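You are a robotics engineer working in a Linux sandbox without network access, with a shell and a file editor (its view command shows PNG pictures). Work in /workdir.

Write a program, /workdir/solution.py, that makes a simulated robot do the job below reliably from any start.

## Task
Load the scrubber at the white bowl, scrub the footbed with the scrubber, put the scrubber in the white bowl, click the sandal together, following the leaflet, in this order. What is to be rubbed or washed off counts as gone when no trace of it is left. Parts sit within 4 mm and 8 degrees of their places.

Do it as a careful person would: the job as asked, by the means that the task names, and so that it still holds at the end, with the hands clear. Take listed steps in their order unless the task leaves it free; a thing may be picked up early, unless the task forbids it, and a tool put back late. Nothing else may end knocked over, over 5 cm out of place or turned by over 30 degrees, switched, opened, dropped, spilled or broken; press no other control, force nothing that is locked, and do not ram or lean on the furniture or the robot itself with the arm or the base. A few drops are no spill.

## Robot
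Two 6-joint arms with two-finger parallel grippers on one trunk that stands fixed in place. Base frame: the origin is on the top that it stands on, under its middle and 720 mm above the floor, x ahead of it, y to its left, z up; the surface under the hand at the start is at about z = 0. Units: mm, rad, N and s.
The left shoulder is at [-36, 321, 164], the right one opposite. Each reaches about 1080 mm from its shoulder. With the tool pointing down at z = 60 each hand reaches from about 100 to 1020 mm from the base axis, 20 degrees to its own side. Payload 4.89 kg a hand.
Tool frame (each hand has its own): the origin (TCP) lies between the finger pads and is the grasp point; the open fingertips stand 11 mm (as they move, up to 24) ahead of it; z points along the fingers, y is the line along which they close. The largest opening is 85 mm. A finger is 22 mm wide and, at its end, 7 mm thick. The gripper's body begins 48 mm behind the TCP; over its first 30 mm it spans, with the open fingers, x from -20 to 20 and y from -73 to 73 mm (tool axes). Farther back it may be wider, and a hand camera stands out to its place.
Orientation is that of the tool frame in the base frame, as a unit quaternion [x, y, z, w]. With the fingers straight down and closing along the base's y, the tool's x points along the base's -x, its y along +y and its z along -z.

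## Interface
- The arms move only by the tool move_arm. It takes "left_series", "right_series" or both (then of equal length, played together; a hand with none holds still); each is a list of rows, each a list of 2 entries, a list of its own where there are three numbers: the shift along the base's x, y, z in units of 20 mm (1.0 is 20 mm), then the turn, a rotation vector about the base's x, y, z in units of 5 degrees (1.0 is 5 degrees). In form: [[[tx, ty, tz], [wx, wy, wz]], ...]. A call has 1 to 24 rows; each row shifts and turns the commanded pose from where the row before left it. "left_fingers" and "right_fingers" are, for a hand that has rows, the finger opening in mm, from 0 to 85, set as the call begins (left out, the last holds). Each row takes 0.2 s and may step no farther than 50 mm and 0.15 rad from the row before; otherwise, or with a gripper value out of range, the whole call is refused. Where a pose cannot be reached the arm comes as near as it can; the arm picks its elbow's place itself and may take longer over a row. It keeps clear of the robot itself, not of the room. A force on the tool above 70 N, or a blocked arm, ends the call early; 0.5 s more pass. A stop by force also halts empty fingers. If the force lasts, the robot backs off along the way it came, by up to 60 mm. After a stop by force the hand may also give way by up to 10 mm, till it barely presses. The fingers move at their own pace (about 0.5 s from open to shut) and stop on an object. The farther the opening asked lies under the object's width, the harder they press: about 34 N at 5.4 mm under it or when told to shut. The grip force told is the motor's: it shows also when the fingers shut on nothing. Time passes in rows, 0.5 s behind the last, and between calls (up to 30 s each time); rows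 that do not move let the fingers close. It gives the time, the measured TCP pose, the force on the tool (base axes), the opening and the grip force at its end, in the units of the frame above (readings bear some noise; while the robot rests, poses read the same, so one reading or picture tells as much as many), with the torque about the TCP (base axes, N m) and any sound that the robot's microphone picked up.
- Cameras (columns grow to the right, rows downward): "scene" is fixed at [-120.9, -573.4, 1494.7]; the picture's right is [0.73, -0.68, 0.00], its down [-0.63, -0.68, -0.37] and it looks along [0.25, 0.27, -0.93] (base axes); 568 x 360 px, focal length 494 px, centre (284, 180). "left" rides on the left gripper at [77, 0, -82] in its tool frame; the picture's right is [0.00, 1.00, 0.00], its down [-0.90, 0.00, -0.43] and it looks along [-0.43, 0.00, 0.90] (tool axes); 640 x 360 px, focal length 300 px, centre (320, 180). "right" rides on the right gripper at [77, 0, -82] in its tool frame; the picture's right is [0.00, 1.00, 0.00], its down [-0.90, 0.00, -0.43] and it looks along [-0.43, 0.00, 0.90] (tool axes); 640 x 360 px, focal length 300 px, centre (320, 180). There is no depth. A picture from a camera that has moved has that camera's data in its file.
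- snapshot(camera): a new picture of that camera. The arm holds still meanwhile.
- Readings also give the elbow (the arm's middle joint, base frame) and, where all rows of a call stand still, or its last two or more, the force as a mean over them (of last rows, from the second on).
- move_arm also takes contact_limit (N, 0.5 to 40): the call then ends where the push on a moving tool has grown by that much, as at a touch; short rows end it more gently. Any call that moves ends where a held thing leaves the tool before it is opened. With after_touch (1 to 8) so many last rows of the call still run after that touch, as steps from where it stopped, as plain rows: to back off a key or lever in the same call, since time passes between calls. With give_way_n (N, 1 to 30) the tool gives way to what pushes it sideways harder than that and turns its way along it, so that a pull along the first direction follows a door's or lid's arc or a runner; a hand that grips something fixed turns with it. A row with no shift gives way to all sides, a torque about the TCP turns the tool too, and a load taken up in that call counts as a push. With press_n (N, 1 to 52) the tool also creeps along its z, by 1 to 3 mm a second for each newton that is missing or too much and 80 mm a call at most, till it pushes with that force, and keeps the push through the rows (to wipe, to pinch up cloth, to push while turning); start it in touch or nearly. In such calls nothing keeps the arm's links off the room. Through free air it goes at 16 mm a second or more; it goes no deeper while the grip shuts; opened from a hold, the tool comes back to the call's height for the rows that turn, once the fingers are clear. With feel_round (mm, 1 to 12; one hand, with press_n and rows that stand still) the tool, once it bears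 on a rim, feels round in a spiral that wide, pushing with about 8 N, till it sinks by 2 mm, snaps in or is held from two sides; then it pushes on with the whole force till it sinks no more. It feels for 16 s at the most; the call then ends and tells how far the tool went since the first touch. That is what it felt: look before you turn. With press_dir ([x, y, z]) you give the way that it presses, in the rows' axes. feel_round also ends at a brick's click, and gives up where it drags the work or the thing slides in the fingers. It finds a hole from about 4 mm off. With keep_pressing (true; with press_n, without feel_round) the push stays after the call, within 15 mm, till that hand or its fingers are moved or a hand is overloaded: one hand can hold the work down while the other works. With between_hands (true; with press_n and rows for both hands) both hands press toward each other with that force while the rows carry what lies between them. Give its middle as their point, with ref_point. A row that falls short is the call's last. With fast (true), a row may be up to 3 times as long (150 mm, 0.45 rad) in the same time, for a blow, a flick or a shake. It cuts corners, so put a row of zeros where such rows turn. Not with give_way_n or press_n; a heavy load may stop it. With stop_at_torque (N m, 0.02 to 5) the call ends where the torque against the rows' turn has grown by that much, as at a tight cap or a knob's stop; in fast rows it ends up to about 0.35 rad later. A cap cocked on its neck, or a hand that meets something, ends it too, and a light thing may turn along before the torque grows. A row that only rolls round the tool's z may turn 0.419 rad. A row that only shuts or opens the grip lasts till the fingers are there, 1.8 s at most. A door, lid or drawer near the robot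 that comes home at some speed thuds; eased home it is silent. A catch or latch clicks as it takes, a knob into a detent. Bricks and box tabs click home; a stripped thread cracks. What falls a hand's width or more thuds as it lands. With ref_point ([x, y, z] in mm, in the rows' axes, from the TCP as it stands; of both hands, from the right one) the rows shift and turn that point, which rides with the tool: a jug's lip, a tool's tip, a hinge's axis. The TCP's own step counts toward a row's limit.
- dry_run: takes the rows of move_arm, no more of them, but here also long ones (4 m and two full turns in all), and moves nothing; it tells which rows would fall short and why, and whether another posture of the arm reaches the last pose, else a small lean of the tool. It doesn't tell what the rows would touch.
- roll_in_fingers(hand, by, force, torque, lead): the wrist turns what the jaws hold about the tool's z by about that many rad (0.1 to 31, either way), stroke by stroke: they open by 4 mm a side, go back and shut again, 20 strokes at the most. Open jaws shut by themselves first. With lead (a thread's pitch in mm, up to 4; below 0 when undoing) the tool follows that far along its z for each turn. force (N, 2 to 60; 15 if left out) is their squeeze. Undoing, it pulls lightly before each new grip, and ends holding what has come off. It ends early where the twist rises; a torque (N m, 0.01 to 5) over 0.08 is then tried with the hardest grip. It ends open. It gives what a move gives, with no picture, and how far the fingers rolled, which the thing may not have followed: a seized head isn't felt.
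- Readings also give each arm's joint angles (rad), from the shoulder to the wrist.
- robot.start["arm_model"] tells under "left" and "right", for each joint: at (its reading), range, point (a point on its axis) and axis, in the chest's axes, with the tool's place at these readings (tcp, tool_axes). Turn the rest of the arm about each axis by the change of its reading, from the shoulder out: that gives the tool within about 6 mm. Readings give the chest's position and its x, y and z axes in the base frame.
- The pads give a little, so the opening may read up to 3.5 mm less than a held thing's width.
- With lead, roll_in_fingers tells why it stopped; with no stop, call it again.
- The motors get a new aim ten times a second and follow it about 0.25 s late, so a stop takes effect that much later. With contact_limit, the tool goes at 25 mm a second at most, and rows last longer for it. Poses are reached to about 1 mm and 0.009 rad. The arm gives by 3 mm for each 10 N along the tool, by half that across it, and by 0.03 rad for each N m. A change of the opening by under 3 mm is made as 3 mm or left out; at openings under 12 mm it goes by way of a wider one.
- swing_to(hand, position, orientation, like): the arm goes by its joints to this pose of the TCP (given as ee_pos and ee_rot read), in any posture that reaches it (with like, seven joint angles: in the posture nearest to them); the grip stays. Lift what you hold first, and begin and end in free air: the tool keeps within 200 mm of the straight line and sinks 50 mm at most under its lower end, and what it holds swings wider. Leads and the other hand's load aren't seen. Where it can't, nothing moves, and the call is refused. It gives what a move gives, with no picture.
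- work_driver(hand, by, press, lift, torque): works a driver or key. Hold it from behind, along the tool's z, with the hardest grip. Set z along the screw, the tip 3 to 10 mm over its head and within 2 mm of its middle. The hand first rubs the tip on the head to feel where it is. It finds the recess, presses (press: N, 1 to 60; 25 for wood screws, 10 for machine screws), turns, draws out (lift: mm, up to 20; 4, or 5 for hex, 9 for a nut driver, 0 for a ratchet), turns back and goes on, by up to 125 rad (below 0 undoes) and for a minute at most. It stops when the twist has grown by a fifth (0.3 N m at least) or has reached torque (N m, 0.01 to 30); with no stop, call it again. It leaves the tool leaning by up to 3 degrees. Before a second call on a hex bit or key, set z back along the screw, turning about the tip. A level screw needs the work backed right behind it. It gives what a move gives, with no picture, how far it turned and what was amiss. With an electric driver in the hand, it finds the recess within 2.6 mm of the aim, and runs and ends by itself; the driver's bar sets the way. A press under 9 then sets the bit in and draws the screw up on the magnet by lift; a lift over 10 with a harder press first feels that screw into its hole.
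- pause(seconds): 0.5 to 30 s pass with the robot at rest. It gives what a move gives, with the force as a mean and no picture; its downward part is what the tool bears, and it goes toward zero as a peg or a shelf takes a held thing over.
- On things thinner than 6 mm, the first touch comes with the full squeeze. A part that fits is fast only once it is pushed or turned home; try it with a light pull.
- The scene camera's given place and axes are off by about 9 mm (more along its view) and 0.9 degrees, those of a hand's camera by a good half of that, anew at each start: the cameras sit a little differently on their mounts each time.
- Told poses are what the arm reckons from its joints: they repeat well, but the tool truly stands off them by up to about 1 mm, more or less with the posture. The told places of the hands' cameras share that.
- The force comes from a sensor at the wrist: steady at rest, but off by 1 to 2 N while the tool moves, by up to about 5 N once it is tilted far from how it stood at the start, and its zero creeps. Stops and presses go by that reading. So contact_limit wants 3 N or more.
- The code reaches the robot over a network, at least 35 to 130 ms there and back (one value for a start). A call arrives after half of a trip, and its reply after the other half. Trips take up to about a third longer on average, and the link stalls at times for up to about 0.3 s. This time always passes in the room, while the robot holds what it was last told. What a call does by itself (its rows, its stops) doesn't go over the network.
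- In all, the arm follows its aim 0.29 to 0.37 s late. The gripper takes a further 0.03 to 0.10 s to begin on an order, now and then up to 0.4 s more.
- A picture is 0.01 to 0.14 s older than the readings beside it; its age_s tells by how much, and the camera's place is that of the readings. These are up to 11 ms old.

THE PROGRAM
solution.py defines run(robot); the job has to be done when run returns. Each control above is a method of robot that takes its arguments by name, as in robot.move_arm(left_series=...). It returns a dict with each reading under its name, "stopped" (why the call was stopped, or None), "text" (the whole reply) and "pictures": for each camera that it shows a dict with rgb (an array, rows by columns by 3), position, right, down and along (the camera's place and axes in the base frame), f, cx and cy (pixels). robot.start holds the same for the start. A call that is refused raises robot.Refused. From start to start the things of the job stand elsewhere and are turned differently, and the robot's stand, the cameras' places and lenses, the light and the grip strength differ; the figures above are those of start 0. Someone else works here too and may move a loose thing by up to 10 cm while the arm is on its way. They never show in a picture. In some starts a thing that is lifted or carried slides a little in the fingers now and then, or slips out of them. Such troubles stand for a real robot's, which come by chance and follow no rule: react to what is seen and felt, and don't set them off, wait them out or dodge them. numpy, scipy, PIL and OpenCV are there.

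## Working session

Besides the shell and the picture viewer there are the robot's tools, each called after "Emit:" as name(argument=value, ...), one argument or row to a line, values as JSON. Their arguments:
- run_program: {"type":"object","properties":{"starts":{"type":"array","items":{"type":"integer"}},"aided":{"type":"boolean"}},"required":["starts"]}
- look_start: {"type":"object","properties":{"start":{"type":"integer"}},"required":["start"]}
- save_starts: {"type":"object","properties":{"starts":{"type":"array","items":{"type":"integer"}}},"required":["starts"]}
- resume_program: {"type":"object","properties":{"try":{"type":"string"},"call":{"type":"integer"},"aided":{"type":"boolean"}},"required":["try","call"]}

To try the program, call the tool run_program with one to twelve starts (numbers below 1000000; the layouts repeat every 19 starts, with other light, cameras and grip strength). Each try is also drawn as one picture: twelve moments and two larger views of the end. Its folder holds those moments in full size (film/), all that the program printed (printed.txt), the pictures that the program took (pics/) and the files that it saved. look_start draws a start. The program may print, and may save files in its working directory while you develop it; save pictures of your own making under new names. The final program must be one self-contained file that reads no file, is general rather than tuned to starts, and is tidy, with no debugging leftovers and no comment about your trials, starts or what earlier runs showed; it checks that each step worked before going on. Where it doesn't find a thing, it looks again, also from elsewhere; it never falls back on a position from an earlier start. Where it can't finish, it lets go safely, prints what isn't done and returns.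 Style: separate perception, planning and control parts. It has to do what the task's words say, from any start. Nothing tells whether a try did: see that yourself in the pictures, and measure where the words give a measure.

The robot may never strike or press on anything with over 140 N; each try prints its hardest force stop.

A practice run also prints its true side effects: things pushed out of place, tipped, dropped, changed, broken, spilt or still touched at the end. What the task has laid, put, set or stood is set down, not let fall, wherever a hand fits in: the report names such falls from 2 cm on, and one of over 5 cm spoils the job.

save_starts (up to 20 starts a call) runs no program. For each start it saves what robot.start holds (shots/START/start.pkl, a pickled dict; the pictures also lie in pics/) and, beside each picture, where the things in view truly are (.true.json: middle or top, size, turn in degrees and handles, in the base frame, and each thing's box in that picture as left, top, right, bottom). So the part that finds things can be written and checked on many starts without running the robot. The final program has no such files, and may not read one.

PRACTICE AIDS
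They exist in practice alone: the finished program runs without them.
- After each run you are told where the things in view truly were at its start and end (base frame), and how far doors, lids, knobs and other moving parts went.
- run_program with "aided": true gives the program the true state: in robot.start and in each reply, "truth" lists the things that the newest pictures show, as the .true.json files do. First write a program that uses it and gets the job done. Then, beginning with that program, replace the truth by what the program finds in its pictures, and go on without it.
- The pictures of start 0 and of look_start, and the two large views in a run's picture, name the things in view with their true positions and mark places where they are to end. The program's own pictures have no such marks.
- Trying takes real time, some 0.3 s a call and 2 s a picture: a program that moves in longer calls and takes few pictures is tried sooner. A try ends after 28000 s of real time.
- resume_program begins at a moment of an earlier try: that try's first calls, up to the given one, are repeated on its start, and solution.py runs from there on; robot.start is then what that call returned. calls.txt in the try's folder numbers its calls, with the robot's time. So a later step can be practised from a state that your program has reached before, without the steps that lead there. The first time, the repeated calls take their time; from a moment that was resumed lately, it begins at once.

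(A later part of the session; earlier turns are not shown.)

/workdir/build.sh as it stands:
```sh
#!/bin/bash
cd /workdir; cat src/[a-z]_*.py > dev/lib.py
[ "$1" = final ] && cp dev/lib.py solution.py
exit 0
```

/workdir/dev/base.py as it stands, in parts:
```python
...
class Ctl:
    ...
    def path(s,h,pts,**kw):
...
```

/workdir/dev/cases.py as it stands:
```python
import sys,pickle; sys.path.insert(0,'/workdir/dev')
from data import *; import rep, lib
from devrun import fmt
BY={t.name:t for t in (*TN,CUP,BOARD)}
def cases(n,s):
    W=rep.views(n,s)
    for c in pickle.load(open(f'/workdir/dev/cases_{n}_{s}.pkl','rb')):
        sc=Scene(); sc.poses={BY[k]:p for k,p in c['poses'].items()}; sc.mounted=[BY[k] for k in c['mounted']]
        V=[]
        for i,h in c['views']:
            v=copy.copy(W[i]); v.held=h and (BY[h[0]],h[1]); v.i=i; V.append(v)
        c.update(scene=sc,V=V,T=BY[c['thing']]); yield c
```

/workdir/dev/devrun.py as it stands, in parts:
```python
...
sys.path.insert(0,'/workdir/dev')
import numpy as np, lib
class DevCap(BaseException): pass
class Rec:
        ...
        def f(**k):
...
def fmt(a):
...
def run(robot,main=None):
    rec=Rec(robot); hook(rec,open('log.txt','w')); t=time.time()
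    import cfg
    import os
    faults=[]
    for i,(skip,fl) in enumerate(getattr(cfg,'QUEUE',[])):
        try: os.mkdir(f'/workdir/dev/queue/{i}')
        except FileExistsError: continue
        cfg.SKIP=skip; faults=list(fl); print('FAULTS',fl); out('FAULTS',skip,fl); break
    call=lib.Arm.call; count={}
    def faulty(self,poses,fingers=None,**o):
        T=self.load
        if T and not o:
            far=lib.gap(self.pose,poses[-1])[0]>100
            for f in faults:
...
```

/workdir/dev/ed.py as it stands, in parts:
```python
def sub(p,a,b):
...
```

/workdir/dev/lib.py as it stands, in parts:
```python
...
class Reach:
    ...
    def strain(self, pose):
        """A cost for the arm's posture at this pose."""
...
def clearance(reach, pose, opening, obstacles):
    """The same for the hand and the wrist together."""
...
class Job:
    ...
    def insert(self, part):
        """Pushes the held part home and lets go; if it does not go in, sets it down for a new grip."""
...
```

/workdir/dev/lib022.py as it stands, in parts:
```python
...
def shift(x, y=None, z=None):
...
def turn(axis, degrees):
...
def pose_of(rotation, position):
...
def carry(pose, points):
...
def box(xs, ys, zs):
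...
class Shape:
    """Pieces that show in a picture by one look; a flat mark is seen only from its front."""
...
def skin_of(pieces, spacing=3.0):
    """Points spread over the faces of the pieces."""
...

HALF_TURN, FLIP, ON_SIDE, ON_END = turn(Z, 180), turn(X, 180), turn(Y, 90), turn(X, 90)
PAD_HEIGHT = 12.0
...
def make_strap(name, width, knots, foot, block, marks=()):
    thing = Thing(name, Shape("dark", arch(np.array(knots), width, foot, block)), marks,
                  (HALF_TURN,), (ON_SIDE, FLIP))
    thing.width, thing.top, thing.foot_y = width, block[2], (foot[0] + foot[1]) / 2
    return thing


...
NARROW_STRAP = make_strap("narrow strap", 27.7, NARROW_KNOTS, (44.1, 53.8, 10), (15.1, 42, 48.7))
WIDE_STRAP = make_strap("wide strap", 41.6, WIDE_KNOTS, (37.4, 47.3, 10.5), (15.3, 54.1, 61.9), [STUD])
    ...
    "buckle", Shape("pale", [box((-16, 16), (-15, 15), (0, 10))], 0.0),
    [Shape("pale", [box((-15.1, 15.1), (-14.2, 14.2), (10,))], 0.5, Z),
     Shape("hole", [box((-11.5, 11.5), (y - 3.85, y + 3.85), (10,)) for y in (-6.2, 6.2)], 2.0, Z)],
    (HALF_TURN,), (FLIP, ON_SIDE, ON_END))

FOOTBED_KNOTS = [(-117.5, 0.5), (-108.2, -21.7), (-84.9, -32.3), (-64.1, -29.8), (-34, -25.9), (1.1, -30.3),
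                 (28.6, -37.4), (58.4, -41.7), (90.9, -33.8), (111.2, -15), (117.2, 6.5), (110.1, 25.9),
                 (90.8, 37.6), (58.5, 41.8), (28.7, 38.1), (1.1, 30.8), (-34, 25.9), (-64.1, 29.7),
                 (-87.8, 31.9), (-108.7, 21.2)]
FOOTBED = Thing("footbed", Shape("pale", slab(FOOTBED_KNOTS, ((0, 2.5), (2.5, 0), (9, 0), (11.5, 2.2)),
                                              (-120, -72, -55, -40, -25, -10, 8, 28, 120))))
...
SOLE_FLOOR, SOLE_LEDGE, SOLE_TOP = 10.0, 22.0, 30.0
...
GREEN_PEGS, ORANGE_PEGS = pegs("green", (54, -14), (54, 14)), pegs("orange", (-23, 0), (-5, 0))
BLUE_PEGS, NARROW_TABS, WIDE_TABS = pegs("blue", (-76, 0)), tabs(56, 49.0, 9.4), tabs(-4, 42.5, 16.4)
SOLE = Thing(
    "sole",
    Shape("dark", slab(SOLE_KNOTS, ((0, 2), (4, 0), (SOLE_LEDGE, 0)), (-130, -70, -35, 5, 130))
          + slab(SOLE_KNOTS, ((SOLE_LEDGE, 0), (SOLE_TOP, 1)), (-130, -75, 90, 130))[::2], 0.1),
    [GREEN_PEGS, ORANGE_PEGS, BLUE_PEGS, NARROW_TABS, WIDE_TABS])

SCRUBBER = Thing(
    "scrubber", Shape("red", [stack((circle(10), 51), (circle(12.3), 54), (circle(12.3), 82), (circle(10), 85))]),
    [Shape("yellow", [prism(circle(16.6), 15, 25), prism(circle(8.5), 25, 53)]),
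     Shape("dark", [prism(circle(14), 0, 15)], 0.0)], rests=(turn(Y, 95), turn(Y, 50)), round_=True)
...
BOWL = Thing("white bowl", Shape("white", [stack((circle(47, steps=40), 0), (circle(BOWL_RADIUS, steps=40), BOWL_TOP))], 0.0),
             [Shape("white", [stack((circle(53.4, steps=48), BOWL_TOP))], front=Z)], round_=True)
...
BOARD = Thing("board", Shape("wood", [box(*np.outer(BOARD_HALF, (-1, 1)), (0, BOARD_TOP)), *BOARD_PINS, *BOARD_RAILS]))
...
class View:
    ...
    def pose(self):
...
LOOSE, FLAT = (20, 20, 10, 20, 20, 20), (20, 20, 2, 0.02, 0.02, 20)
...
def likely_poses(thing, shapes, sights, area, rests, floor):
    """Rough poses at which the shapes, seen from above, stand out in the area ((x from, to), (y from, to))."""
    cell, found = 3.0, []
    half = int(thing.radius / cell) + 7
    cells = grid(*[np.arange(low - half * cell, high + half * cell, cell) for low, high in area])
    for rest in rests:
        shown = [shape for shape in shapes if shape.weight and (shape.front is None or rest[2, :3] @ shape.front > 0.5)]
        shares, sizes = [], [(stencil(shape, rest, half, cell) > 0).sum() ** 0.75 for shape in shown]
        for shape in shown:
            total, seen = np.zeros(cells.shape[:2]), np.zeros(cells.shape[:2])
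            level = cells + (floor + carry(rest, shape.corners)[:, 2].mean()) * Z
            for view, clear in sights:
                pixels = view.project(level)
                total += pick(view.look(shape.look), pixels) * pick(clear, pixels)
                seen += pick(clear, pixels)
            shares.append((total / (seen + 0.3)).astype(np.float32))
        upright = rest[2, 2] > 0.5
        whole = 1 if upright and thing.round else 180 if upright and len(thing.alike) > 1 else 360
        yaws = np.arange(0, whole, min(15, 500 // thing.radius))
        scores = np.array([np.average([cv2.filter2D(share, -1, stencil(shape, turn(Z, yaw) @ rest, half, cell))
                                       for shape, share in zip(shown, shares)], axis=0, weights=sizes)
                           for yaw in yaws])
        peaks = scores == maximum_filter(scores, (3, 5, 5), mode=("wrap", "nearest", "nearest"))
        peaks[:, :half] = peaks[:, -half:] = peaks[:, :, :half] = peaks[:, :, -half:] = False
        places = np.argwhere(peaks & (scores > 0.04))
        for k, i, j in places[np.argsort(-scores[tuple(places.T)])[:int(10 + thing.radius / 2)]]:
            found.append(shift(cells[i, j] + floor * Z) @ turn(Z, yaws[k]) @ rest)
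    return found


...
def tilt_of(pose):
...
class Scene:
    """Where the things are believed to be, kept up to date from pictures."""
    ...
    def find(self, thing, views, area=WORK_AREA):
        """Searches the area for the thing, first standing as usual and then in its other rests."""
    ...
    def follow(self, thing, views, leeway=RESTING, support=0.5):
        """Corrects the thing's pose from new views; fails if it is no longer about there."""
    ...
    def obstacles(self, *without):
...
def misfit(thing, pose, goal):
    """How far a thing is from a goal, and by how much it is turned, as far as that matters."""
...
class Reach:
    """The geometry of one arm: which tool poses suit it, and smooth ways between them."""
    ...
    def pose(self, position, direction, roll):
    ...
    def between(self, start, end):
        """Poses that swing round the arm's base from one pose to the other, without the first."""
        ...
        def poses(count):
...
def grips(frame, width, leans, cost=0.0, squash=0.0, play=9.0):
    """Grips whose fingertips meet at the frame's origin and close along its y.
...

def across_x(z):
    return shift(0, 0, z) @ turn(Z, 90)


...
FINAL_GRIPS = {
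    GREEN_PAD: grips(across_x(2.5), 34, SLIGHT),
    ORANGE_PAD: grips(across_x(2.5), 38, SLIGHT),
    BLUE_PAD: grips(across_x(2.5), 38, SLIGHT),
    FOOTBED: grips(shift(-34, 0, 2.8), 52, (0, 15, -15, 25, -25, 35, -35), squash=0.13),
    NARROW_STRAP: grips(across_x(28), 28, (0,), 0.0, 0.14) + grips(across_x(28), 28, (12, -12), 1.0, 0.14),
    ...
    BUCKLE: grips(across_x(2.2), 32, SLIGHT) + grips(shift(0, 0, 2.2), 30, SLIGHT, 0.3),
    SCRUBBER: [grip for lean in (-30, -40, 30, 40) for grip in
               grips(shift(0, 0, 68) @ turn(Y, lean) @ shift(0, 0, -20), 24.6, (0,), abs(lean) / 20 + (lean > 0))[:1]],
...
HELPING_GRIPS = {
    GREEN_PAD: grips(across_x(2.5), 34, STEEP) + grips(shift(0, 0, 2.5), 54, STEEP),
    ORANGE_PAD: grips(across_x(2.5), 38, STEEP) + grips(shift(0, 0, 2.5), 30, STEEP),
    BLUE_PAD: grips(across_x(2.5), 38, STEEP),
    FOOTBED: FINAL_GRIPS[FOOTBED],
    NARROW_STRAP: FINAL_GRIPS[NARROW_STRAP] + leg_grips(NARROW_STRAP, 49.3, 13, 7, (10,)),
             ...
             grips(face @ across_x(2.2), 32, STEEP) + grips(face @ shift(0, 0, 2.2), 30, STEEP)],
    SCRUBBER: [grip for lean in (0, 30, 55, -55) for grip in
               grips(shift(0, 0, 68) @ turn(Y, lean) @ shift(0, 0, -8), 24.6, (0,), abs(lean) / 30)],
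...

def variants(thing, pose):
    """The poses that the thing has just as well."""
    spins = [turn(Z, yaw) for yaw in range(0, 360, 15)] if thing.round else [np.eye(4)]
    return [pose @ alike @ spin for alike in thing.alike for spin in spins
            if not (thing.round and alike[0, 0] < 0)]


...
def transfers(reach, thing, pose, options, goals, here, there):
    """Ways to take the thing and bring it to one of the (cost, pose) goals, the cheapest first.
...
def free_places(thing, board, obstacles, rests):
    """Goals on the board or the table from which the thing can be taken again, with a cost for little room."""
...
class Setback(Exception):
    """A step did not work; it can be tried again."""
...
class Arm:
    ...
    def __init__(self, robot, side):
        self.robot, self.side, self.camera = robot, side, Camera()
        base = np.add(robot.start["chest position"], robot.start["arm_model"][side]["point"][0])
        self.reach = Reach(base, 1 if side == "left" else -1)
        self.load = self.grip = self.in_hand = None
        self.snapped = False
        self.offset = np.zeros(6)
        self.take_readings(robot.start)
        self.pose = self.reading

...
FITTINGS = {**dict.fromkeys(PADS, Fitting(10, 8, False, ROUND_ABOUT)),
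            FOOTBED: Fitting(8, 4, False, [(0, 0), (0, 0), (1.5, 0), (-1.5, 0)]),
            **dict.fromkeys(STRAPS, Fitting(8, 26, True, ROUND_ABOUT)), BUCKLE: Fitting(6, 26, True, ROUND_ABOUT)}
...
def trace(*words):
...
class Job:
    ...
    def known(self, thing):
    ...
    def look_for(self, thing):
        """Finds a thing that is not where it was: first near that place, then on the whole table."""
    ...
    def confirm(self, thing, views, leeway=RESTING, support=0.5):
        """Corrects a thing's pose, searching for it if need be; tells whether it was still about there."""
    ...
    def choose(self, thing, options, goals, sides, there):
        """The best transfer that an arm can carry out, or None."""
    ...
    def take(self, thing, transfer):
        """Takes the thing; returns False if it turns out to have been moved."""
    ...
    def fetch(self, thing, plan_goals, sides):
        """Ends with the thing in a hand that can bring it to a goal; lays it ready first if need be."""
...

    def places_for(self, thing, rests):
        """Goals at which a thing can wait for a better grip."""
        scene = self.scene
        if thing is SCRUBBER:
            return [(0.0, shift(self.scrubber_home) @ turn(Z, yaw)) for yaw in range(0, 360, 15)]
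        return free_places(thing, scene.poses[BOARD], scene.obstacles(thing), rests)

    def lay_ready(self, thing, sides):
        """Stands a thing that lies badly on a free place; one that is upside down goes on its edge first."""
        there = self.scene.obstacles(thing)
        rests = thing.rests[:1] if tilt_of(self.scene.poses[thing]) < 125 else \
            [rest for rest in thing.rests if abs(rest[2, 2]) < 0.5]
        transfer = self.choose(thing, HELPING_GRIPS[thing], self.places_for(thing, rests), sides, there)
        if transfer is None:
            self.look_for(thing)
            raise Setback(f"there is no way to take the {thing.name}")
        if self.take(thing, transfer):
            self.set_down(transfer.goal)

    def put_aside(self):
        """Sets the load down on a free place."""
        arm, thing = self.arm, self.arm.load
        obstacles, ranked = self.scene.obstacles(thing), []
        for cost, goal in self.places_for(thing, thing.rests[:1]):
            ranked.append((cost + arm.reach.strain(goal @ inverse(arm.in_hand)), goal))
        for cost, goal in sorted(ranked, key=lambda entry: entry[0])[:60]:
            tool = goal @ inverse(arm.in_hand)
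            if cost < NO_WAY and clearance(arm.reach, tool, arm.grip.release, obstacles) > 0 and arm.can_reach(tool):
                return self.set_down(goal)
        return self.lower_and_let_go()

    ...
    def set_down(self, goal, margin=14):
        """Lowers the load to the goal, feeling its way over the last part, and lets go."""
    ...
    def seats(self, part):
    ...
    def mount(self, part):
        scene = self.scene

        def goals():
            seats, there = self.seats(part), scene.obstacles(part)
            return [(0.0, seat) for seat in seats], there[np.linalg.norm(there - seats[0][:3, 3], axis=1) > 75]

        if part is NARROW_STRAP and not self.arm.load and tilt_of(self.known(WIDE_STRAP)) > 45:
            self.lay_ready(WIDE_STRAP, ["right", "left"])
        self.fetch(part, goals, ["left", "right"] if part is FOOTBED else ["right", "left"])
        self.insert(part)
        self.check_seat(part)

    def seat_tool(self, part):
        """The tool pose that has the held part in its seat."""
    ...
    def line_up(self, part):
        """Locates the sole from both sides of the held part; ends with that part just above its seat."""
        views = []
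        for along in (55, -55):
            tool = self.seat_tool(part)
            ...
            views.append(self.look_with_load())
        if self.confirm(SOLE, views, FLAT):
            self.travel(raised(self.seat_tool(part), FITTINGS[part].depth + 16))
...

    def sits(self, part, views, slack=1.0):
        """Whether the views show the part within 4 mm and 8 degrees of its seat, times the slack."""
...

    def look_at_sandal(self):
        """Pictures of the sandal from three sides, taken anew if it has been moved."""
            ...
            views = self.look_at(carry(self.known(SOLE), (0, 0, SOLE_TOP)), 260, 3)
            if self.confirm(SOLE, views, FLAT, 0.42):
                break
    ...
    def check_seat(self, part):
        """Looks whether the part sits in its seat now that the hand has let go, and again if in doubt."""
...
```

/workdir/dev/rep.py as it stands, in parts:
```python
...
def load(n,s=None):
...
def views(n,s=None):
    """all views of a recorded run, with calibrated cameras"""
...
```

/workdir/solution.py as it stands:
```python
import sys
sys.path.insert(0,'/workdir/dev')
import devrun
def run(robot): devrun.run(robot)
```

```bash
cd /workdir; ./build.sh; grep -v "follow" runs/022_start132/log.txt | head -24 | cut -c1-200; ls runs/022_start132 runs/022_start132/pics | head -30; cat dev/mont.py; cat runs/022_start132/printed.txt | tail -5
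```

```text
  0/-1  FAULTS ['pad', 'put the footbed', 'strap', 'buckle', 'over'] [('scrubber', 'mid', 2)]
 45/13  find cup True [sup 0.69 n257 (309.9 -570.1 4.1 | -0.0 0.0 -10.7)] 
 45/13  find sole True [sup 0.78 n1172 (235.5 -84.9 0.3 | 0.0 -0.0 163.6)] 
 45/13  find footbed True [sup 0.86 n979 (240.1 -340.7 16.8 | 0.6 -0.0 -93.1)] 
 45/13  find green pad True [sup 0.96 n434 (392.4 -366.7 8.6 | -0.2 -2.7 125.0)] 
 45/13  find orange pad True [sup 0.89 n338 (323.0 -439.3 9.0 | -0.3 -0.2 86.9)] 
 45/13  find blue pad True [sup 0.96 n271 (389.0 -457.8 8.7 | 0.4 -1.0 6.2)] 
 45/13  find narrow strap True [sup 0.87 n718 (365.2 -301.5 7.5 | 0.5 -0.3 86.8)] 
 45/13  find wide strap True [sup 0.84 n836 (369.3 -226.7 8.4 | -0.1 0.0 86.9)] 
 45/13  find buckle True [sup 0.93 n508 (324.0 -364.5 8.2 | -0.7 0.9 86.9)] 
 45/13  find white bowl True [sup 0.96 n234 (360.8 281.4 -0.2 | 0.0 0.0 0.3)] 
 45/13  find scrubber True [sup 0.80 n211 (245.9 116.0 0.2 | -0.1 0.0 -1.1)] 
 45/13  PRINT Done: look round
 55/14  grip scrubber (244.6 116.3 71.4 | 180.0 30.0 163.8) 0.5 24.7 21.6 [0.0, 2.0, 0.3]
 58/15  in hand scrubber [sup 0.57 n124 (32.9 -0.2 64.7 | 179.7 -29.3 180.0) sq-0.02]
 66/16  in hand scrubber [sup 0.57 n123 (32.8 -0.2 64.8 | 179.7 -29.2 -180.0) sq-0.01]
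 68/16     ~ ['stopped in row 16 (left hand): the force on the tool changed by as much as was asked; the commanded pose now l']
 68/16  dip -0.1
 70/16  INJECT ('scrubber', 'mid', 2)
 72/16     ~ ['heard: thud']
 73/16  PRINT Setback: the scrubber slipped out of the fingers
 89/20  find scrubber True [sup 0.65 n337 (337.8 23.1 19.3 | -105.6 70.1 38.4)] 
105/24  find scrubber True [sup 0.77 n317 (337.4 23.3 17.3 | -130.4 84.4 12.8)] moved 2.1 15.0
105/24  PRINT Setback: there is no way to take the scrubber
runs/022_start132:
calls.txt
film
film.png
log.txt
pics
printed.txt
replies.pkl
solution.py

runs/022_start132/pics:
000_left.json
000_left.png
000_right.json
000_right.png
000_scene.json
000_scene.png
005_right.json
005_right.png
009_right.json
009_right.png
012_right.json
012_right.png
016_right.json
016_right.png
019_right.json
019_right.png
023_right.json
023_right.png
027_right.json
import sys,cv2,numpy as np
def mont(files,out,cols=2,scale=1.0):
    ims=[cv2.imread(f) if isinstance(f,str) else f for f in files]
    ims=[cv2.resize(i,None,fx=scale,fy=scale,interpolation=cv2.INTER_CUBIC if scale>1 else cv2.INTER_AREA) if scale!=1 else i for i in ims]
    h=max(i.shape[0] for i in ims); w=max(i.shape[1] for i in ims)
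    rows=(len(ims)+cols-1)//cols
    M=np.zeros((rows*h,cols*w,3),np.uint8)
    for k,i in enumerate(ims):
        M[k//cols*h:k//cols*h+i.shape[0],k%cols*w:k%cols*w+i.shape[1]]=i
    cv2.imwrite(out,M)
if __name__=='__main__':
    mont(sys.argv[4:],sys.argv[1],int(sys.argv[2]),float(sys.argv[3]))
Setback: there is no way to take the scrubber
Setback: there is no way to take the scrubber
Setback: there is no way to take the scrubber
Giving up: Unfinished('a step keeps failing')
Not done: load the scrubber and scrub the footbed; put the scrubber in the white bowl
```

```bash
cd /workdir; cat > /tmp/a.py <<'E'
import sys; sys.path.insert(0,'/workdir/dev')
from cases import *
W=rep.views(22,132); V=rep.views(22,130)
ims=[w.rgb[...,::-1] for w in (W[30],W[31],V[-1],V[-3])]
cv2.imwrite('/workdir/v/a.png',np.vstack([np.hstack(ims[:2]),np.hstack(ims[2:])]))
print(W[30].truth.get('scrubber'),V[-1].truth.get('scrubber'),V[-1].truth.get('white bowl'))
E
python3 /tmp/a.py; grep -v follow runs/022_start130/log.txt | head -24 | cut -c1-160
```

```text
{'name': 'scrubber', 'centre': [304.0, 48.0, 15.0], 'size': [34.0, 34.0, 85.0], 'yaw': -129.0, 'tilt': 94, 'foot_top_z': [-10.0, 41.0]} {'name': 'scrubber', 'centre': [327.0, 278.0, 24.0], 'size': [34.0, 34.0, 85.0], 'yaw': -62.0, 'tilt': 91, 'foot_top_z': [4.0, 45.0]} {'name': 'white bowl', 'centre': [327.0, 277.0, 30.0], 'size': [110.0, 108.0, 59.0], 'yaw': 89.0, 'tilt': 0, 'foot_top_z': [0.0, 59.0]}
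  0/-1  FAULTS ['pad', 'put the footbed', 'strap', 'buckle', 'over'] [('scrubber', 'end', 1)]
 45/13  find cup True [sup 0.74 n264 (309.7 -570.2 5.0 | -0.0 -0.0 -13.0)] 
 45/13  find sole True [sup 0.87 n1035 (304.6 -38.5 -0.1 | -0.0 -0.0 -87.4)] 
 45/13  find footbed True [sup 0.88 n1012 (264.5 -352.7 16.8 | 2.0 0.1 -86.0)] 
 45/13  find green pad True [sup 0.99 n330 (455.9 -371.5 8.5 | 10.4 9.3 51.8)] 
 45/13  find orange pad True [sup 0.95 n337 (355.9 -428.5 9.4 | 0.7 -0.1 106.2)] 
 45/13  find blue pad True [sup 0.96 n252 (426.7 -450.7 9.1 | -0.6 0.1 3.8)] 
 45/13  find narrow strap True [sup 0.88 n665 (383.7 -298.2 8.0 | 0.8 -0.5 94.1)] 
 45/13  find wide strap True [sup 0.86 n843 (378.3 -223.8 8.8 | 0.1 0.1 93.9)] 
 45/13  find buckle True [sup 0.97 n482 (350.5 -366.2 8.5 | 0.9 2.7 93.8)] 
 45/13  find white bowl True [sup 0.93 n266 (326.5 277.0 -0.2 | 0.0 -0.0 -0.2)] 
 45/13  find scrubber True [sup 0.79 n224 (257.0 163.4 0.4 | -0.1 -0.1 0.5)] 
 45/13  PRINT Done: look round
 56/14  grip scrubber (255.3 163.3 71.7 | -180.0 30.0 -179.2) 0.4 24.8 28.4 [-1.5, 0.3, -0.4]
 59/15  in hand scrubber [sup 0.56 n136 (33.3 0.3 64.5 | -179.8 -29.0 179.9) sq-0.03]
 64/15  INJECT ('scrubber', 'end', 1)
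 67/15  PRINT Setback: the scrubber slipped out of the fingers
 83/19  find scrubber True [sup 0.65 n334 (289.0 258.2 26.1 | -93.2 73.3 -65.3)] 
 99/23  find scrubber True [sup 0.70 n337 (289.6 258.7 27.5 | 109.9 81.5 137.2)] moved 1.6 24.8
 99/23  PRINT Setback: there is no way to take the scrubber
115/27  find scrubber True [sup 0.70 n335 (289.6 258.6 27.5 | -104.1 79.5 -76.3)] moved 0.2 18.2
115/27  PRINT Setback: there is no way to take the scrubber
131/31  find scrubber True [sup 0.69 n337 (289.7 258.5 27.0 | -138.6 86.5 -110.9)] moved 0.5 7.9
131/31  PRINT Setback: there is no way to take the scrubber
```

View /workdir/v/a.png

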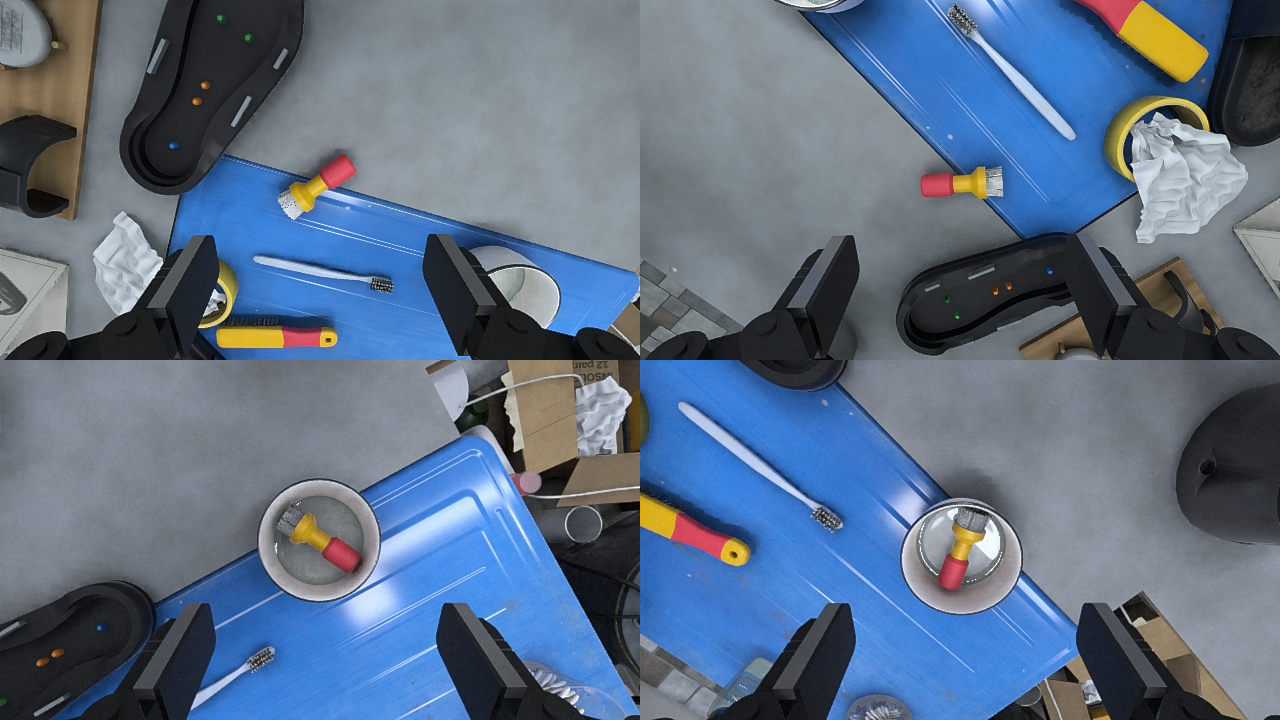

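```bash
cd /workdir; grep -v follow runs/022_start128/log.txt | grep -A8 INJECT | cut -c1-160; grep -v follow runs/022_start131/log.txt | grep -A3 "buckle slipped" | cut -c1-160;  cat > /tmp/a.py <<'E'
import sys; sys.path.insert(0,'/workdir/dev')
from cases import *
import re
def after(s,word):
    for l in open(f'/workdir/runs/022_start{s}/log.txt'):
        if word in l: return int(re.match(r'\s*\d+/(\d+)',l)[1])
W=rep.views(22,128); V=rep.views(22,131)
a=after(128,'strap slipped'); b=after(131,'buckle slipped')
ims=[w.rgb[...,::-1] for w in (W[a+1],W[a+2],V[b+1],V[b+2])]
cv2.imwrite('/workdir/v/a.png',np.vstack([np.hstack(ims[:2]),np.hstack(ims[2:])]))
print(a,b,W[a+1].truth.get('wide strap'),[v.truth.get('silver buckle') for v in V[b+1:b+3]])
E
python3 /tmp/a.py
```

```text
210/45  INJECT ('wide strap', 'mid', 1)
212/45     ~ ['heard: thud']
213/45  PRINT Setback: the wide strap slipped out of the fingers
230/49  find wide strap False [sup 0.26 n551 (296.6 -82.4 10.5 | -1.3 15.4 135.7)] 
251/56  find wide strap False [sup 0.36 n155 (287.6 -673.5 7.9 | 4.9 -5.0 85.5)] 
274/63  find wide strap False [sup 0.25 n104 (551.1 39.7 53.5 | 148.2 -33.1 -121.8)] 
276/63  PRINT Setback: the wide strap is not to be seen
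292/67  find wide strap False [sup 0.25 n552 (297.6 -82.0 10.6 | -9.5 5.7 138.2)] 
313/74  find wide strap False [sup 0.34 n169 (322.7 -693.1 26.9 | 9.6 88.7 74.7)] 
368/75  PRINT Setback: the buckle slipped out of the fingers
384/79  find buckle True [sup 0.93 n294 (85.4 -27.2 -0.3 | -4.8 -2.0 -22.5)] 
412/83  Traceback (most recent call last):
  File "/workdir/dev/lib.py", line 1844, in run
45 75 {'name': 'wide strap', 'centre': [286.0, -73.0, 39.0], 'size': [42.0, 96.0, 68.0], 'yaw': -41.0, 'tilt': 38, 'foot_top_z': [-1.0, 79.0]} [{'name': 'silver buckle', 'centre': [86.0, -27.0, 5.0], 'size': [32.0, 30.0, 10.0], 'yaw': -23.0, 'tilt': 0, 'foot_top_z': [0.0, 10.0]}, {'name': 'silver buckle', 'centre': [86.0, -27.0, 5.0], 'size': [32.0, 30.0, 10.0], 'yaw': -23.0, 'tilt': 0, 'foot_top_z': [0.0, 10.0]}]
```

View /workdir/v/a.png

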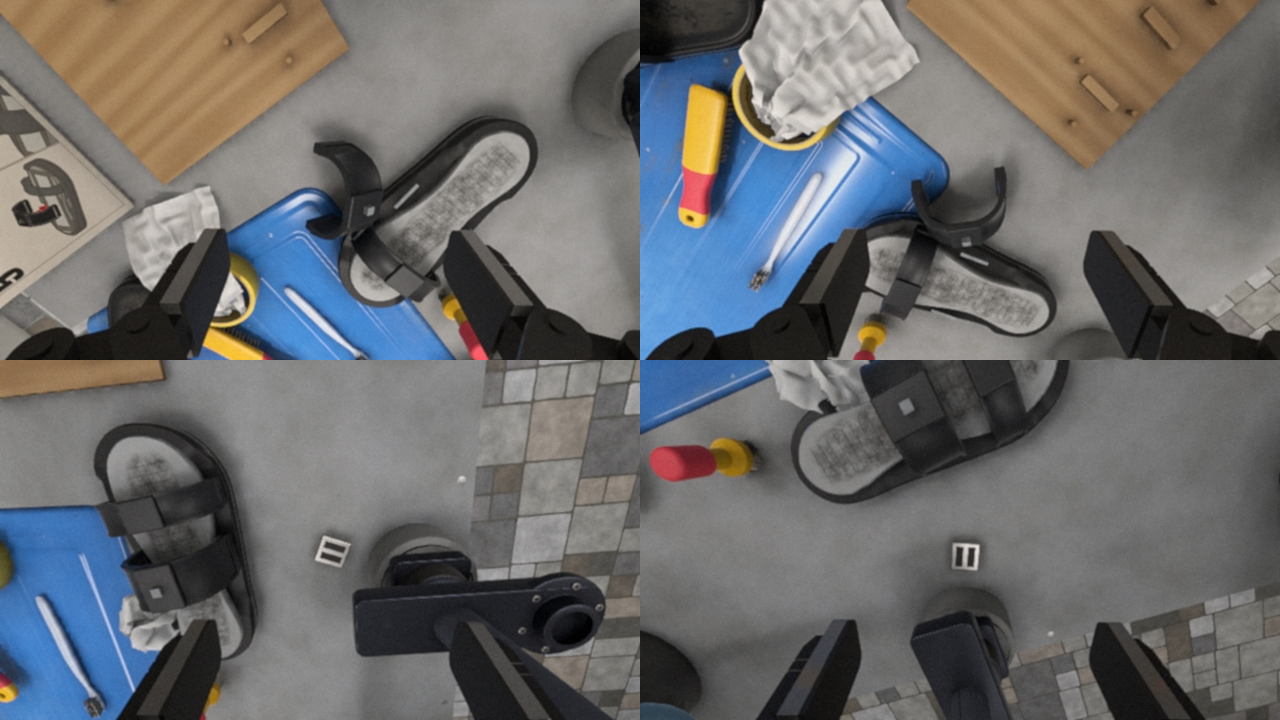

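```bash
cd /workdir; python3 dev/rep.py 22:131 385 400 | cut -c1-260 | head -30
```

```text
385 dry_run right hand would fall short: row 8, 9 (row 8: the arm would meet the robot's body; short by 69.0 mm and 0.0 rad; no clear posture reaches the last pose from here)
386 dry_run right hand would fall short: row 9, 10 (row 9: the arm would meet the robot's body; short by 69.0 mm and 0.0 rad; no clear posture reaches the last pose from here)
387 move_arm 1 {} [94.5, 4.2, 260.2] F [0.1, -0.3, 0.0] w 85.2 0.1 None
388 move_arm 17 {'right_fingers': 85.0} [120.6, -220.4, 699.3] F [-0.1, -0.5, -0.1] w 85.2 0.1 None
389 dry_run left hand would fall short: row 18, 19 (row 18: the arm would meet the robot's body; short by 69.0 mm and 0.0 rad; no clear posture reaches the last pose from here)
390 dry_run left hand would fall short: row 16, 17 (row 16: the arm would meet the robot's body; short by 68.0 mm and 0.0 rad; no clear posture reaches the last pose from here)
391 dry_run left hand would fall short: row 19, 20 (row 19: the arm would meet the robot's body; short by 68.0 mm and 0.0 rad; no clear posture reaches the last pose from here)
392 dry_run left hand would fall short: row 16, 17 (row 16: the arm would meet the robot's body; short by 68.0 mm and 0.0 rad; no clear posture reaches the last pose from here)
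393 dry_run right hand would fall short: row 16, 17 (row 16: the arm would meet the robot's body; short by 69.0 mm and 0.0 rad; no clear posture reaches the last pose from here)
394 dry_run left hand would fall short: row 19, 20 (row 19: the arm would meet the robot's body; short by 68.0 mm and 0.0 rad; no clear posture reaches the last pose from here)
395 dry_run left hand would fall short: row 16, 17 (row 16: the arm would meet the robot's body; short by 68.0 mm and 0.0 rad; no clear posture reaches the last pose from here)
396 dry_run every row is in reach
397 move_arm 12 {'left_fingers': 85.0} [82.3, 16.5, 219.5] F [-0.2, -0.7, -0.1] w 84.8 0.0 None
398 move_arm 1 {} [82.5, 16.8, 220.5] F [-0.2, -0.5, 0.3] w 84.8 0.0 None
399 snapshot
400 dry_run left hand would fall short: row 11, 14 (row 11: the arm would meet the robot's body; short by 5.0 mm and 0.122 rad; no clear posture reaches the last pose from here; it does with the tool turned by [-0.14, 0.227, 0.017] rad about the base axes)
```

```bash
cd /workdir; cat > /tmp/e.py <<'E'
import sys; sys.path.insert(0,'/workdir/dev')
from ed import *
# models
sub('M','''(HALF_TURN,), (ON_SIDE, FLIP))''','''(HALF_TURN,), (ON_SIDE, turn(Y, 40), FLIP))''')
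sub('M','''    [Shape("pale", [box((-15.1, 15.1), (-14.2, 14.2), (10,))], 0.5, Z),
''','''    [Shape("pale", [box((-15.1, 15.1), (-14.2, 14.2), (10,))], 0.5, Z),
     Shape("pale", [box((-15.1, 15.1), (-14.2, 14.2), (0,))], 0.5, -Z),
''')
sub('M','''    [GREEN_PEGS, ORANGE_PEGS, BLUE_PEGS, NARROW_TABS, WIDE_TABS])
''','''    [GREEN_PEGS, ORANGE_PEGS, BLUE_PEGS, NARROW_TABS, WIDE_TABS])
SOLE.skin = np.vstack([hollowed(SOLE.skin, FOOTBED_KNOTS, 7.0, SOLE_FLOOR),
                       skin_of(GREEN_PEGS.pieces + ORANGE_PEGS.pieces + BLUE_PEGS.pieces)])
''')
sub('M','''HALF_TURN, FLIP, ON_SIDE''','''def hollowed(points, rim, inset, floor):
    """The points, with those that lie farther than the inset within the rim brought down to the floor."""
    depths = np.array([cv2.pointPolygonTest(np.float32(rim), (x, y), True) for x, y, _ in points])
    return np.c_[points[:, :2], np.where(depths > inset, np.minimum(points[:, 2], floor), points[:, 2])]


HALF_TURN, FLIP, ON_SIDE''')
# perception
sub('P','''        shares, sizes = [], [(stencil''','''        if not shown:
            continue
        shares, sizes = [], [(stencil''')
sub('P','upright = rest[2, 2] > 0.5','upright = rest[2, 2] > 0.99')
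# planning
between('L','''    SCRUBBER: [grip for lean in (0, 30, 55, -55)''','''}


def variants''','''    SCRUBBER: handle_grips(68, 24.6, 8, (0, 30)) + handle_grips(68, 24.6, 3, (55, -55, 65, -65))
    + handle_grips(40, 17, 5, (90, 75, 105)),
''')
sub('L','''def across_x(z):''','''def handle_grips(z, width, depth, leans):
    """Grips on the scrubber at a height, leaning from its axis, with the fingertips that deep past it."""
    return [grip for lean in leans
            for grip in grips(shift(0, 0, z) @ turn(Y, lean) @ shift(0, 0, -depth), width, (0,), abs(lean) / 30)]


def across_x(z):''')
between('L','''    SCRUBBER: [grip for lean in (-30, -40, 30, 40)''','''}
HELPING''','''    SCRUBBER: [dataclasses.replace(grip, cost=cost) for grip, cost in
               zip(handle_grips(68, 24.6, 20, (-30, -40, 30, 40))[::4], (1.5, 2, 2.5, 3))],
''')
# job
between('J','''    def places_for(self''','''    def put_aside''','''    def places_for(self, thing, rests):
        """Goals at which a thing can wait for a better grip."""
        scene = self.scene
        if thing is SCRUBBER:
            home = shift(*self.scrubber_home[:2], 0)
            return [(0.0, home @ turn(Z, yaw) @ rest) for yaw in range(0, 360, 15) for rest in rests]
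        return free_places(thing, scene.poses[BOARD], scene.obstacles(thing), rests)

    def lay_ready(self, thing, sides):
        """Brings a thing that lies badly to a free place: upright if that can be done, else on its side."""
        there = self.scene.obstacles(thing)
        for rests in (thing.rests[:1], [rest for rest in thing.rests if abs(rest[2, 2]) < 0.5]):
            transfer = self.choose(thing, HELPING_GRIPS[thing], self.places_for(thing, rests), sides, there)
            if transfer:
                return self.take(thing, transfer) and self.set_down(transfer.goal)
        self.look_for(thing)
        raise Setback(f"there is no way to take the {thing.name}")

''')
sub('J','''        if part is NARROW_STRAP and not self.arm.load and tilt_of(self.known(WIDE_STRAP)) > 45:
            self.lay_ready(WIDE_STRAP, ["right", "left"])
        self.fetch(part, goals, ["left", "right"] if part is FOOTBED else ["right", "left"])
        self.insert(part)
        self.check_seat(part)
''','''        if part is NARROW_STRAP and not self.arm.load and tilt_of(self.known(WIDE_STRAP)) > 45:
            self.lay_ready(WIDE_STRAP, ["right", "left"])
        if self.arm.load or FITTINGS[part].clicks or not self.is_home(part, self.known(part)):
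            self.fetch(part, goals, ["left", "right"] if part is FOOTBED else ["right", "left"])
            self.insert(part)
        self.check_seat(part)
''')
sub('J','if self.confirm(SOLE, views, FLAT):','if self.confirm(SOLE, views, FLAT, 0.42):')
between('J','''    def sits(self''','''    def look_at_sandal''','''    def is_home(self, part, pose, slack=1.0):
        """Whether the pose is within 4 mm and 8 degrees of the part's seat, times the slack."""
        away, turned = misfit(part, pose, self.seats(part)[0])
        trace("seated", part.name, away, turned)
        return away < 4 * slack and turned < 8 * slack

    def sits(self, part, views, slack=1.0):
        """Whether the views show the part in its seat."""
        return self.scene.follow(part, views, support=0.3) and self.is_home(part, self.scene.poses[part], slack)

''')
E
python3 /tmp/e.py && ./build.sh && cat > /tmp/a.py <<'E'
import sys; sys.path.insert(0,'/workdir/dev')
from cases import *
import lib022 as O
print([np.abs(a.tool-b.tool).max()+abs(a.cost-b.cost)+abs(a.opening-b.opening) for a,b in zip(FINAL_GRIPS[SCRUBBER],O.FINAL_GRIPS[O.SCRUBBER])])
def P(x,y,z,a,b,c): return pose_of(Rotation.from_euler('xyz',(a,b,c),degrees=True).as_matrix(),(x,y,z))
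st,_=rep.load(22,132)
R={s:Reach(np.add(st['chest position'],st['arm_model'][s]['point'][0]),1 if s=='left' else -1) for s in('left','right')}
def test(name,poses,thing,home=None,sides=('left',)):
    sc=Scene(); sc.poses=poses
    for rests in (thing.rests[:1], [rest for rest in thing.rests if abs(rest[2, 2]) < 0.5]):
        goals=[(0.0, shift(*home,0) @ turn(Z, yaw) @ rest) for yaw in range(0, 360, 15) for rest in rests]
        for s in sides:
            t=time.time(); f=transfers(R[s],thing,poses[thing],HELPING_GRIPS[thing],goals,sc.obstacles(thing),sc.obstacles(thing))
            print(name,s,len(f),round(time.time()-t,1),[(round(x.cost,1),fmt(x.pose@x.grip.tool),fmt(x.goal@x.grip.tool)) for x in f[:1]])
test('table',{SOLE:P(235.5,-84.9,0,0,0,163.6),BOWL:P(360.8,281.4,0,0,0,0),SCRUBBER:P(337.4,23.3,17.3,-130.4,84.4,12.8)},SCRUBBER,(246,116))
test('table2',{SOLE:P(235.5,-84.9,0,0,0,163.6),BOWL:P(360.8,281.4,0,0,0,0),SCRUBBER:P(337.4,23.3,17,0,93,-37)@turn(Z,7)},SCRUBBER,(246,116))
test('bowl',{BOWL:P(326.5,277,0,0,0,0),SCRUBBER:P(289.7,258.5,27,-138.6,86.5,-110.9)},SCRUBBER,(257,163))
for yaw in range(0,360,45):
    test(f'yaw{yaw}',{SCRUBBER:shift(257,163,0)@turn(Z,yaw)@SCRUBBER.rests[1]},SCRUBBER,(257,163))
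W=rep.views(22,132)
for i in (17,21,25,29):
    sc=Scene(); sc.find(SCRUBBER,W[i:i+4],((180,480),(-100,200))); p=sc.poses[SCRUBBER]; print(fmt(carry(p,SCRUBBER.middle)),tilt_of(p))
W=rep.views(22,128)
sc=Scene(); sc.poses[SOLE]=P(0,0,0,0,0,0)
t=time.time(); print(sc.find(WIDE_STRAP,W[46:50],((130,450),(-230,90))),time.time()-t); p=sc.poses.get(WIDE_STRAP); 
if p is not None: print(fmt(carry(p,WIDE_STRAP.middle)),tilt_of(p))
E
python3 /tmp/a.py; grep "find sole\|follow sole" runs/022_start128/log.txt | tail -1
```

```text
[np.float64(0.0), np.float64(0.0), np.float64(0.0), np.float64(0.0)]
table left 51 2.5 [(np.float64(5.0), '(272.0 70.9 29.2 | 174.6 38.5 139.9)', '(258.1 103.9 79.9 | 180.0 -55.0 135.0)')]
table left 18 3.2 [(np.float64(4.2), '(274.3 68.9 31.2 | 175.1 28.5 141.0)', '(220.7 141.3 31.5 | 180.0 30.0 135.0)')]
table2 left 48 2.3 [(np.float64(5.2), '(400.6 -26.9 29.7 | 171.2 -37.7 148.1)', '(231.2 124.5 79.9 | 180.0 55.0 150.0)')]
table2 left 24 3.1 [(np.float64(4.2), '(401.0 -21.3 31.6 | -171.0 -27.7 139.2)', '(271.3 90.7 31.5 | 180.0 -30.0 135.0)')]
bowl left 0 1.1 []
bowl left 0 1.1 []
yaw0 left 60 0.4 [(np.float64(5.2), '(295.8 163.0 29.4 | -180.0 -40.0 180.0)', '(240.5 167.4 79.9 | 180.0 55.0 165.0)')]
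yaw0 left 24 0.6 [(np.float64(4.3), '(292.8 163.0 31.5 | 180.0 -30.0 180.0)', '(288.0 145.1 31.5 | 180.0 -30.0 150.0)')]
yaw45 left 66 0.4 [(np.float64(5.3), '(284.4 190.4 29.4 | -180.0 -40.0 -135.0)', '(240.5 167.4 79.9 | 180.0 55.0 165.0)')]
yaw45 left 24 0.5 [(np.float64(4.4), '(282.3 188.3 31.5 | -180.0 -30.0 -135.0)', '(288.0 145.1 31.5 | 180.0 -30.0 150.0)')]
yaw90 left 66 0.4 [(np.float64(5.4), '(257.0 201.8 29.4 | -180.0 -40.0 -90.0)', '(240.5 167.4 79.9 | 180.0 55.0 165.0)')]
yaw90 left 24 0.5 [(np.float64(4.6), '(257.0 198.8 31.5 | -180.0 -30.0 -90.0)', '(288.0 145.1 31.5 | 180.0 -30.0 150.0)')]
yaw135 left 42 0.3 [(np.float64(5.5), '(231.7 188.3 31.5 | 180.0 30.0 135.0)', '(273.3 153.6 76.8 | 180.0 -65.0 150.0)')]
yaw135 left 12 0.4 [(np.float64(4.3), '(231.7 188.3 31.5 | 180.0 30.0 135.0)', '(226.0 180.9 31.5 | 180.0 30.0 150.0)')]
yaw180 left 66 0.4 [(np.float64(5.3), '(218.2 163.0 29.4 | 180.0 40.0 180.0)', '(271.8 154.5 79.9 | 180.0 -55.0 150.0)')]
yaw180 left 24 0.5 [(np.float64(4.4), '(221.2 163.0 31.5 | 180.0 30.0 180.0)', '(226.0 180.9 31.5 | 180.0 30.0 150.0)')]
yaw225 left 66 0.5 [(np.float64(5.5), '(229.6 135.6 29.4 | 180.0 -40.0 45.0)', '(240.5 167.4 79.9 | 180.0 55.0 165.0)')]
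yaw225 left 24 0.6 [(np.float64(4.5), '(231.7 137.7 31.5 | 180.0 -30.0 45.0)', '(288.0 145.1 31.5 | 180.0 -30.0 150.0)')]
yaw270 left 66 0.5 [(np.float64(5.3), '(257.0 124.2 29.4 | -180.0 -40.0 90.0)', '(240.5 167.4 79.9 | 180.0 55.0 165.0)')]
yaw270 left 24 0.6 [(np.float64(4.4), '(257.0 127.2 31.5 | 180.0 -30.0 90.0)', '(288.0 145.1 31.5 | 180.0 -30.0 150.0)')]
yaw315 left 30 0.4 [(np.float64(5.2), '(284.4 135.6 29.4 | -180.0 -40.0 135.0)', '(240.5 167.4 79.9 | 180.0 55.0 165.0)')]
yaw315 left 12 0.4 [(np.float64(4.2), '(282.3 137.7 31.5 | 180.0 -30.0 135.0)', '(288.0 145.1 31.5 | 180.0 -30.0 150.0)')]
[303.9, 48.5, 15.4] 95.31058366759487
[303.5, 48.7, 14.5] 93.60000598637025
[303.4, 48.8, 14.6] 93.34037414029464
[303.5, 48.7, 14.4] 94.03716546190444
True 2.359607219696045
[285.1, -73.1, 39.6] 37.636685905561905
198/43  follow sole True [sup 0.58 n665 (228.0 8.3 -0.7 | -0.0 -0.0 15.9)] moved 0.6 0.0
```

```bash
cd /workdir; cat > /tmp/e.py <<'E'
import sys; sys.path.insert(0,'/workdir/dev')
from ed import *
sub('L','handle_grips(40, 17, 5, (90, 75, 105)),','handle_grips(40, 17, 2, (90, 80, 100)),')
sub('dev/devrun.py','''        try: os.mkdir(''','''        if len(cfg.STARTS)>i and np.abs(np.subtract(rep.load(22,cfg.STARTS[i])[0]['pictures']['scene']['position'],robot.start['pictures']['scene']['position'])).max()>.01: continue
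        try: os.mkdir(''')
sub('dev/devrun.py','import numpy as np, lib','import numpy as np, lib, rep')
E
python3 /tmp/e.py; ./build.sh; python3 /tmp/a.py | grep bowl; head -1 -q runs/022_start{126,128,130,132}/log.txt; python3 - <<'E'
import sys; sys.path.insert(0,'/workdir/dev')
import rep
for s in (126,128,130,132): print(rep.load(22,s)[0]['pictures']['scene']['position'])
E
```

```text
bowl left 0 0.9 []
bowl left 0 0.9 []
  0/-1  FAULTS ['scrub'] [('orange pad', 'end', 1), ('narrow strap', 'mid', 1), ('buckle', 'mid', 1)]
  0/-1  FAULTS ['scrub'] [('wide strap', 'mid', 1), ('buckle', 'end', 1)]
  0/-1  FAULTS ['pad', 'put the footbed', 'strap', 'buckle', 'over'] [('scrubber', 'end', 1)]
  0/-1  FAULTS ['pad', 'put the footbed', 'strap', 'buckle', 'over'] [('scrubber', 'mid', 2)]
[-114.3 -525.4 1480.3]
[-278.4  504.9  776.9]
[  -49.4 -1054.   1018.4]
[-349.   452.7  723.5]
```

```bash
cd /workdir; sed -i '/^test(/d; /^for yaw/,$d' /tmp/a.py; cat >> /tmp/a.py <<'E'
bowl=P(326.5,277,0,0,0,0); pose=P(289.7,258.5,27,-138.6,86.5,-110.9)
skin=carry(pose,SCRUBBER.skin); here=carry(bowl,BOWL.skin)
print(carry(pose,(0,0,40)))
for grip in HELPING_GRIPS[SCRUBBER][-12:]:
    v=min(variants(SCRUBBER,pose),key=lambda v:(v@grip.tool)[2,2]); tool=v@grip.tool
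    print(fmt(tool),grip.opening,round(R['left'].strain(tool),1),round(clearance(R['left'],tool,grip.opening,skin),1),round(clearance(R['left'],tool,grip.opening,here),1))
E
python3 /tmp/a.py
```

```text
[np.float64(0.0), np.float64(0.0), np.float64(0.0), np.float64(0.0)]
[325.09578043 277.0413997   25.16827259]
(325.6 278.3 47.0 | 177.7 2.6 27.6) 33 1.7 4.0 0.5
(325.6 278.3 47.0 | 177.7 2.6 27.6) 25 1.7 2.2 -0.3
(325.6 278.3 47.0 | -177.7 -2.6 -152.4) 33 0.3 4.0 0.5
(325.6 278.3 47.0 | -177.7 -2.6 -152.4) 25 0.3 2.2 -0.3
(328.9 280.0 46.5 | 177.6 12.6 27.2) 33 2.3 3.5 -3.5
(328.9 280.0 46.5 | 177.6 12.6 27.2) 25 2.3 1.8 -4.3
(328.9 280.0 46.5 | -177.6 -12.6 -152.8) 33 0.5 3.5 -3.5
(328.9 280.0 46.5 | -177.6 -12.6 -152.8) 25 0.5 1.8 -4.3
(322.2 276.5 46.9 | 177.7 -7.4 28.1) 33 1.4 2.3 -1.5
(322.2 276.5 46.9 | 177.7 -7.4 28.1) 25 1.4 1.9 -2.2
(322.2 276.5 46.9 | -177.7 7.4 -151.9) 33 0.4 2.3 -1.5
(322.2 276.5 46.9 | -177.7 7.4 -151.9) 25 0.4 1.9 -2.2
```

```bash
cd /workdir; cat > /tmp/e.py <<'E'
import sys; sys.path.insert(0,'/workdir/dev')
from ed import *
sub('L','handle_grips(40, 17, 2, (90, 80, 100)),','handle_grips(40, 17, 3, (90,)) + handle_grips(40, 17, 0, (93,)),')
E
python3 /tmp/e.py; ./build.sh; cat >> /tmp/a.py <<'E'
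test('bowl',{BOWL:P(326.5,277,0,0,0,0),SCRUBBER:P(289.7,258.5,27,-138.6,86.5,-110.9)},SCRUBBER,(257,163))
E
python3 /tmp/a.py | grep bowl; cat > dev/cfg.py <<'E'
SKIP=[]
MAXSB=8
A=['scrub']; S=['pad','put the footbed','strap','buckle','over']
STARTS=[126,128,130,132]
QUEUE=[(A,[('orange pad','end',1),('narrow strap','mid',1),('buckle','mid',1)]),
(A,[('wide strap','mid',1),('buckle','end',1)]),
(S,[('scrubber','end',1)]),
(S,[('scrubber','mid',2)]),
]
E
rm -rf dev/queue; mkdir dev/queue; cp dev/lib.py dev/lib023.py; cat solution.py
```

```text
bowl left 0 1.1 []
bowl left 0 1.3 []
import sys
sys.path.insert(0,'/workdir/dev')
import devrun
def run(robot): devrun.run(robot)
```

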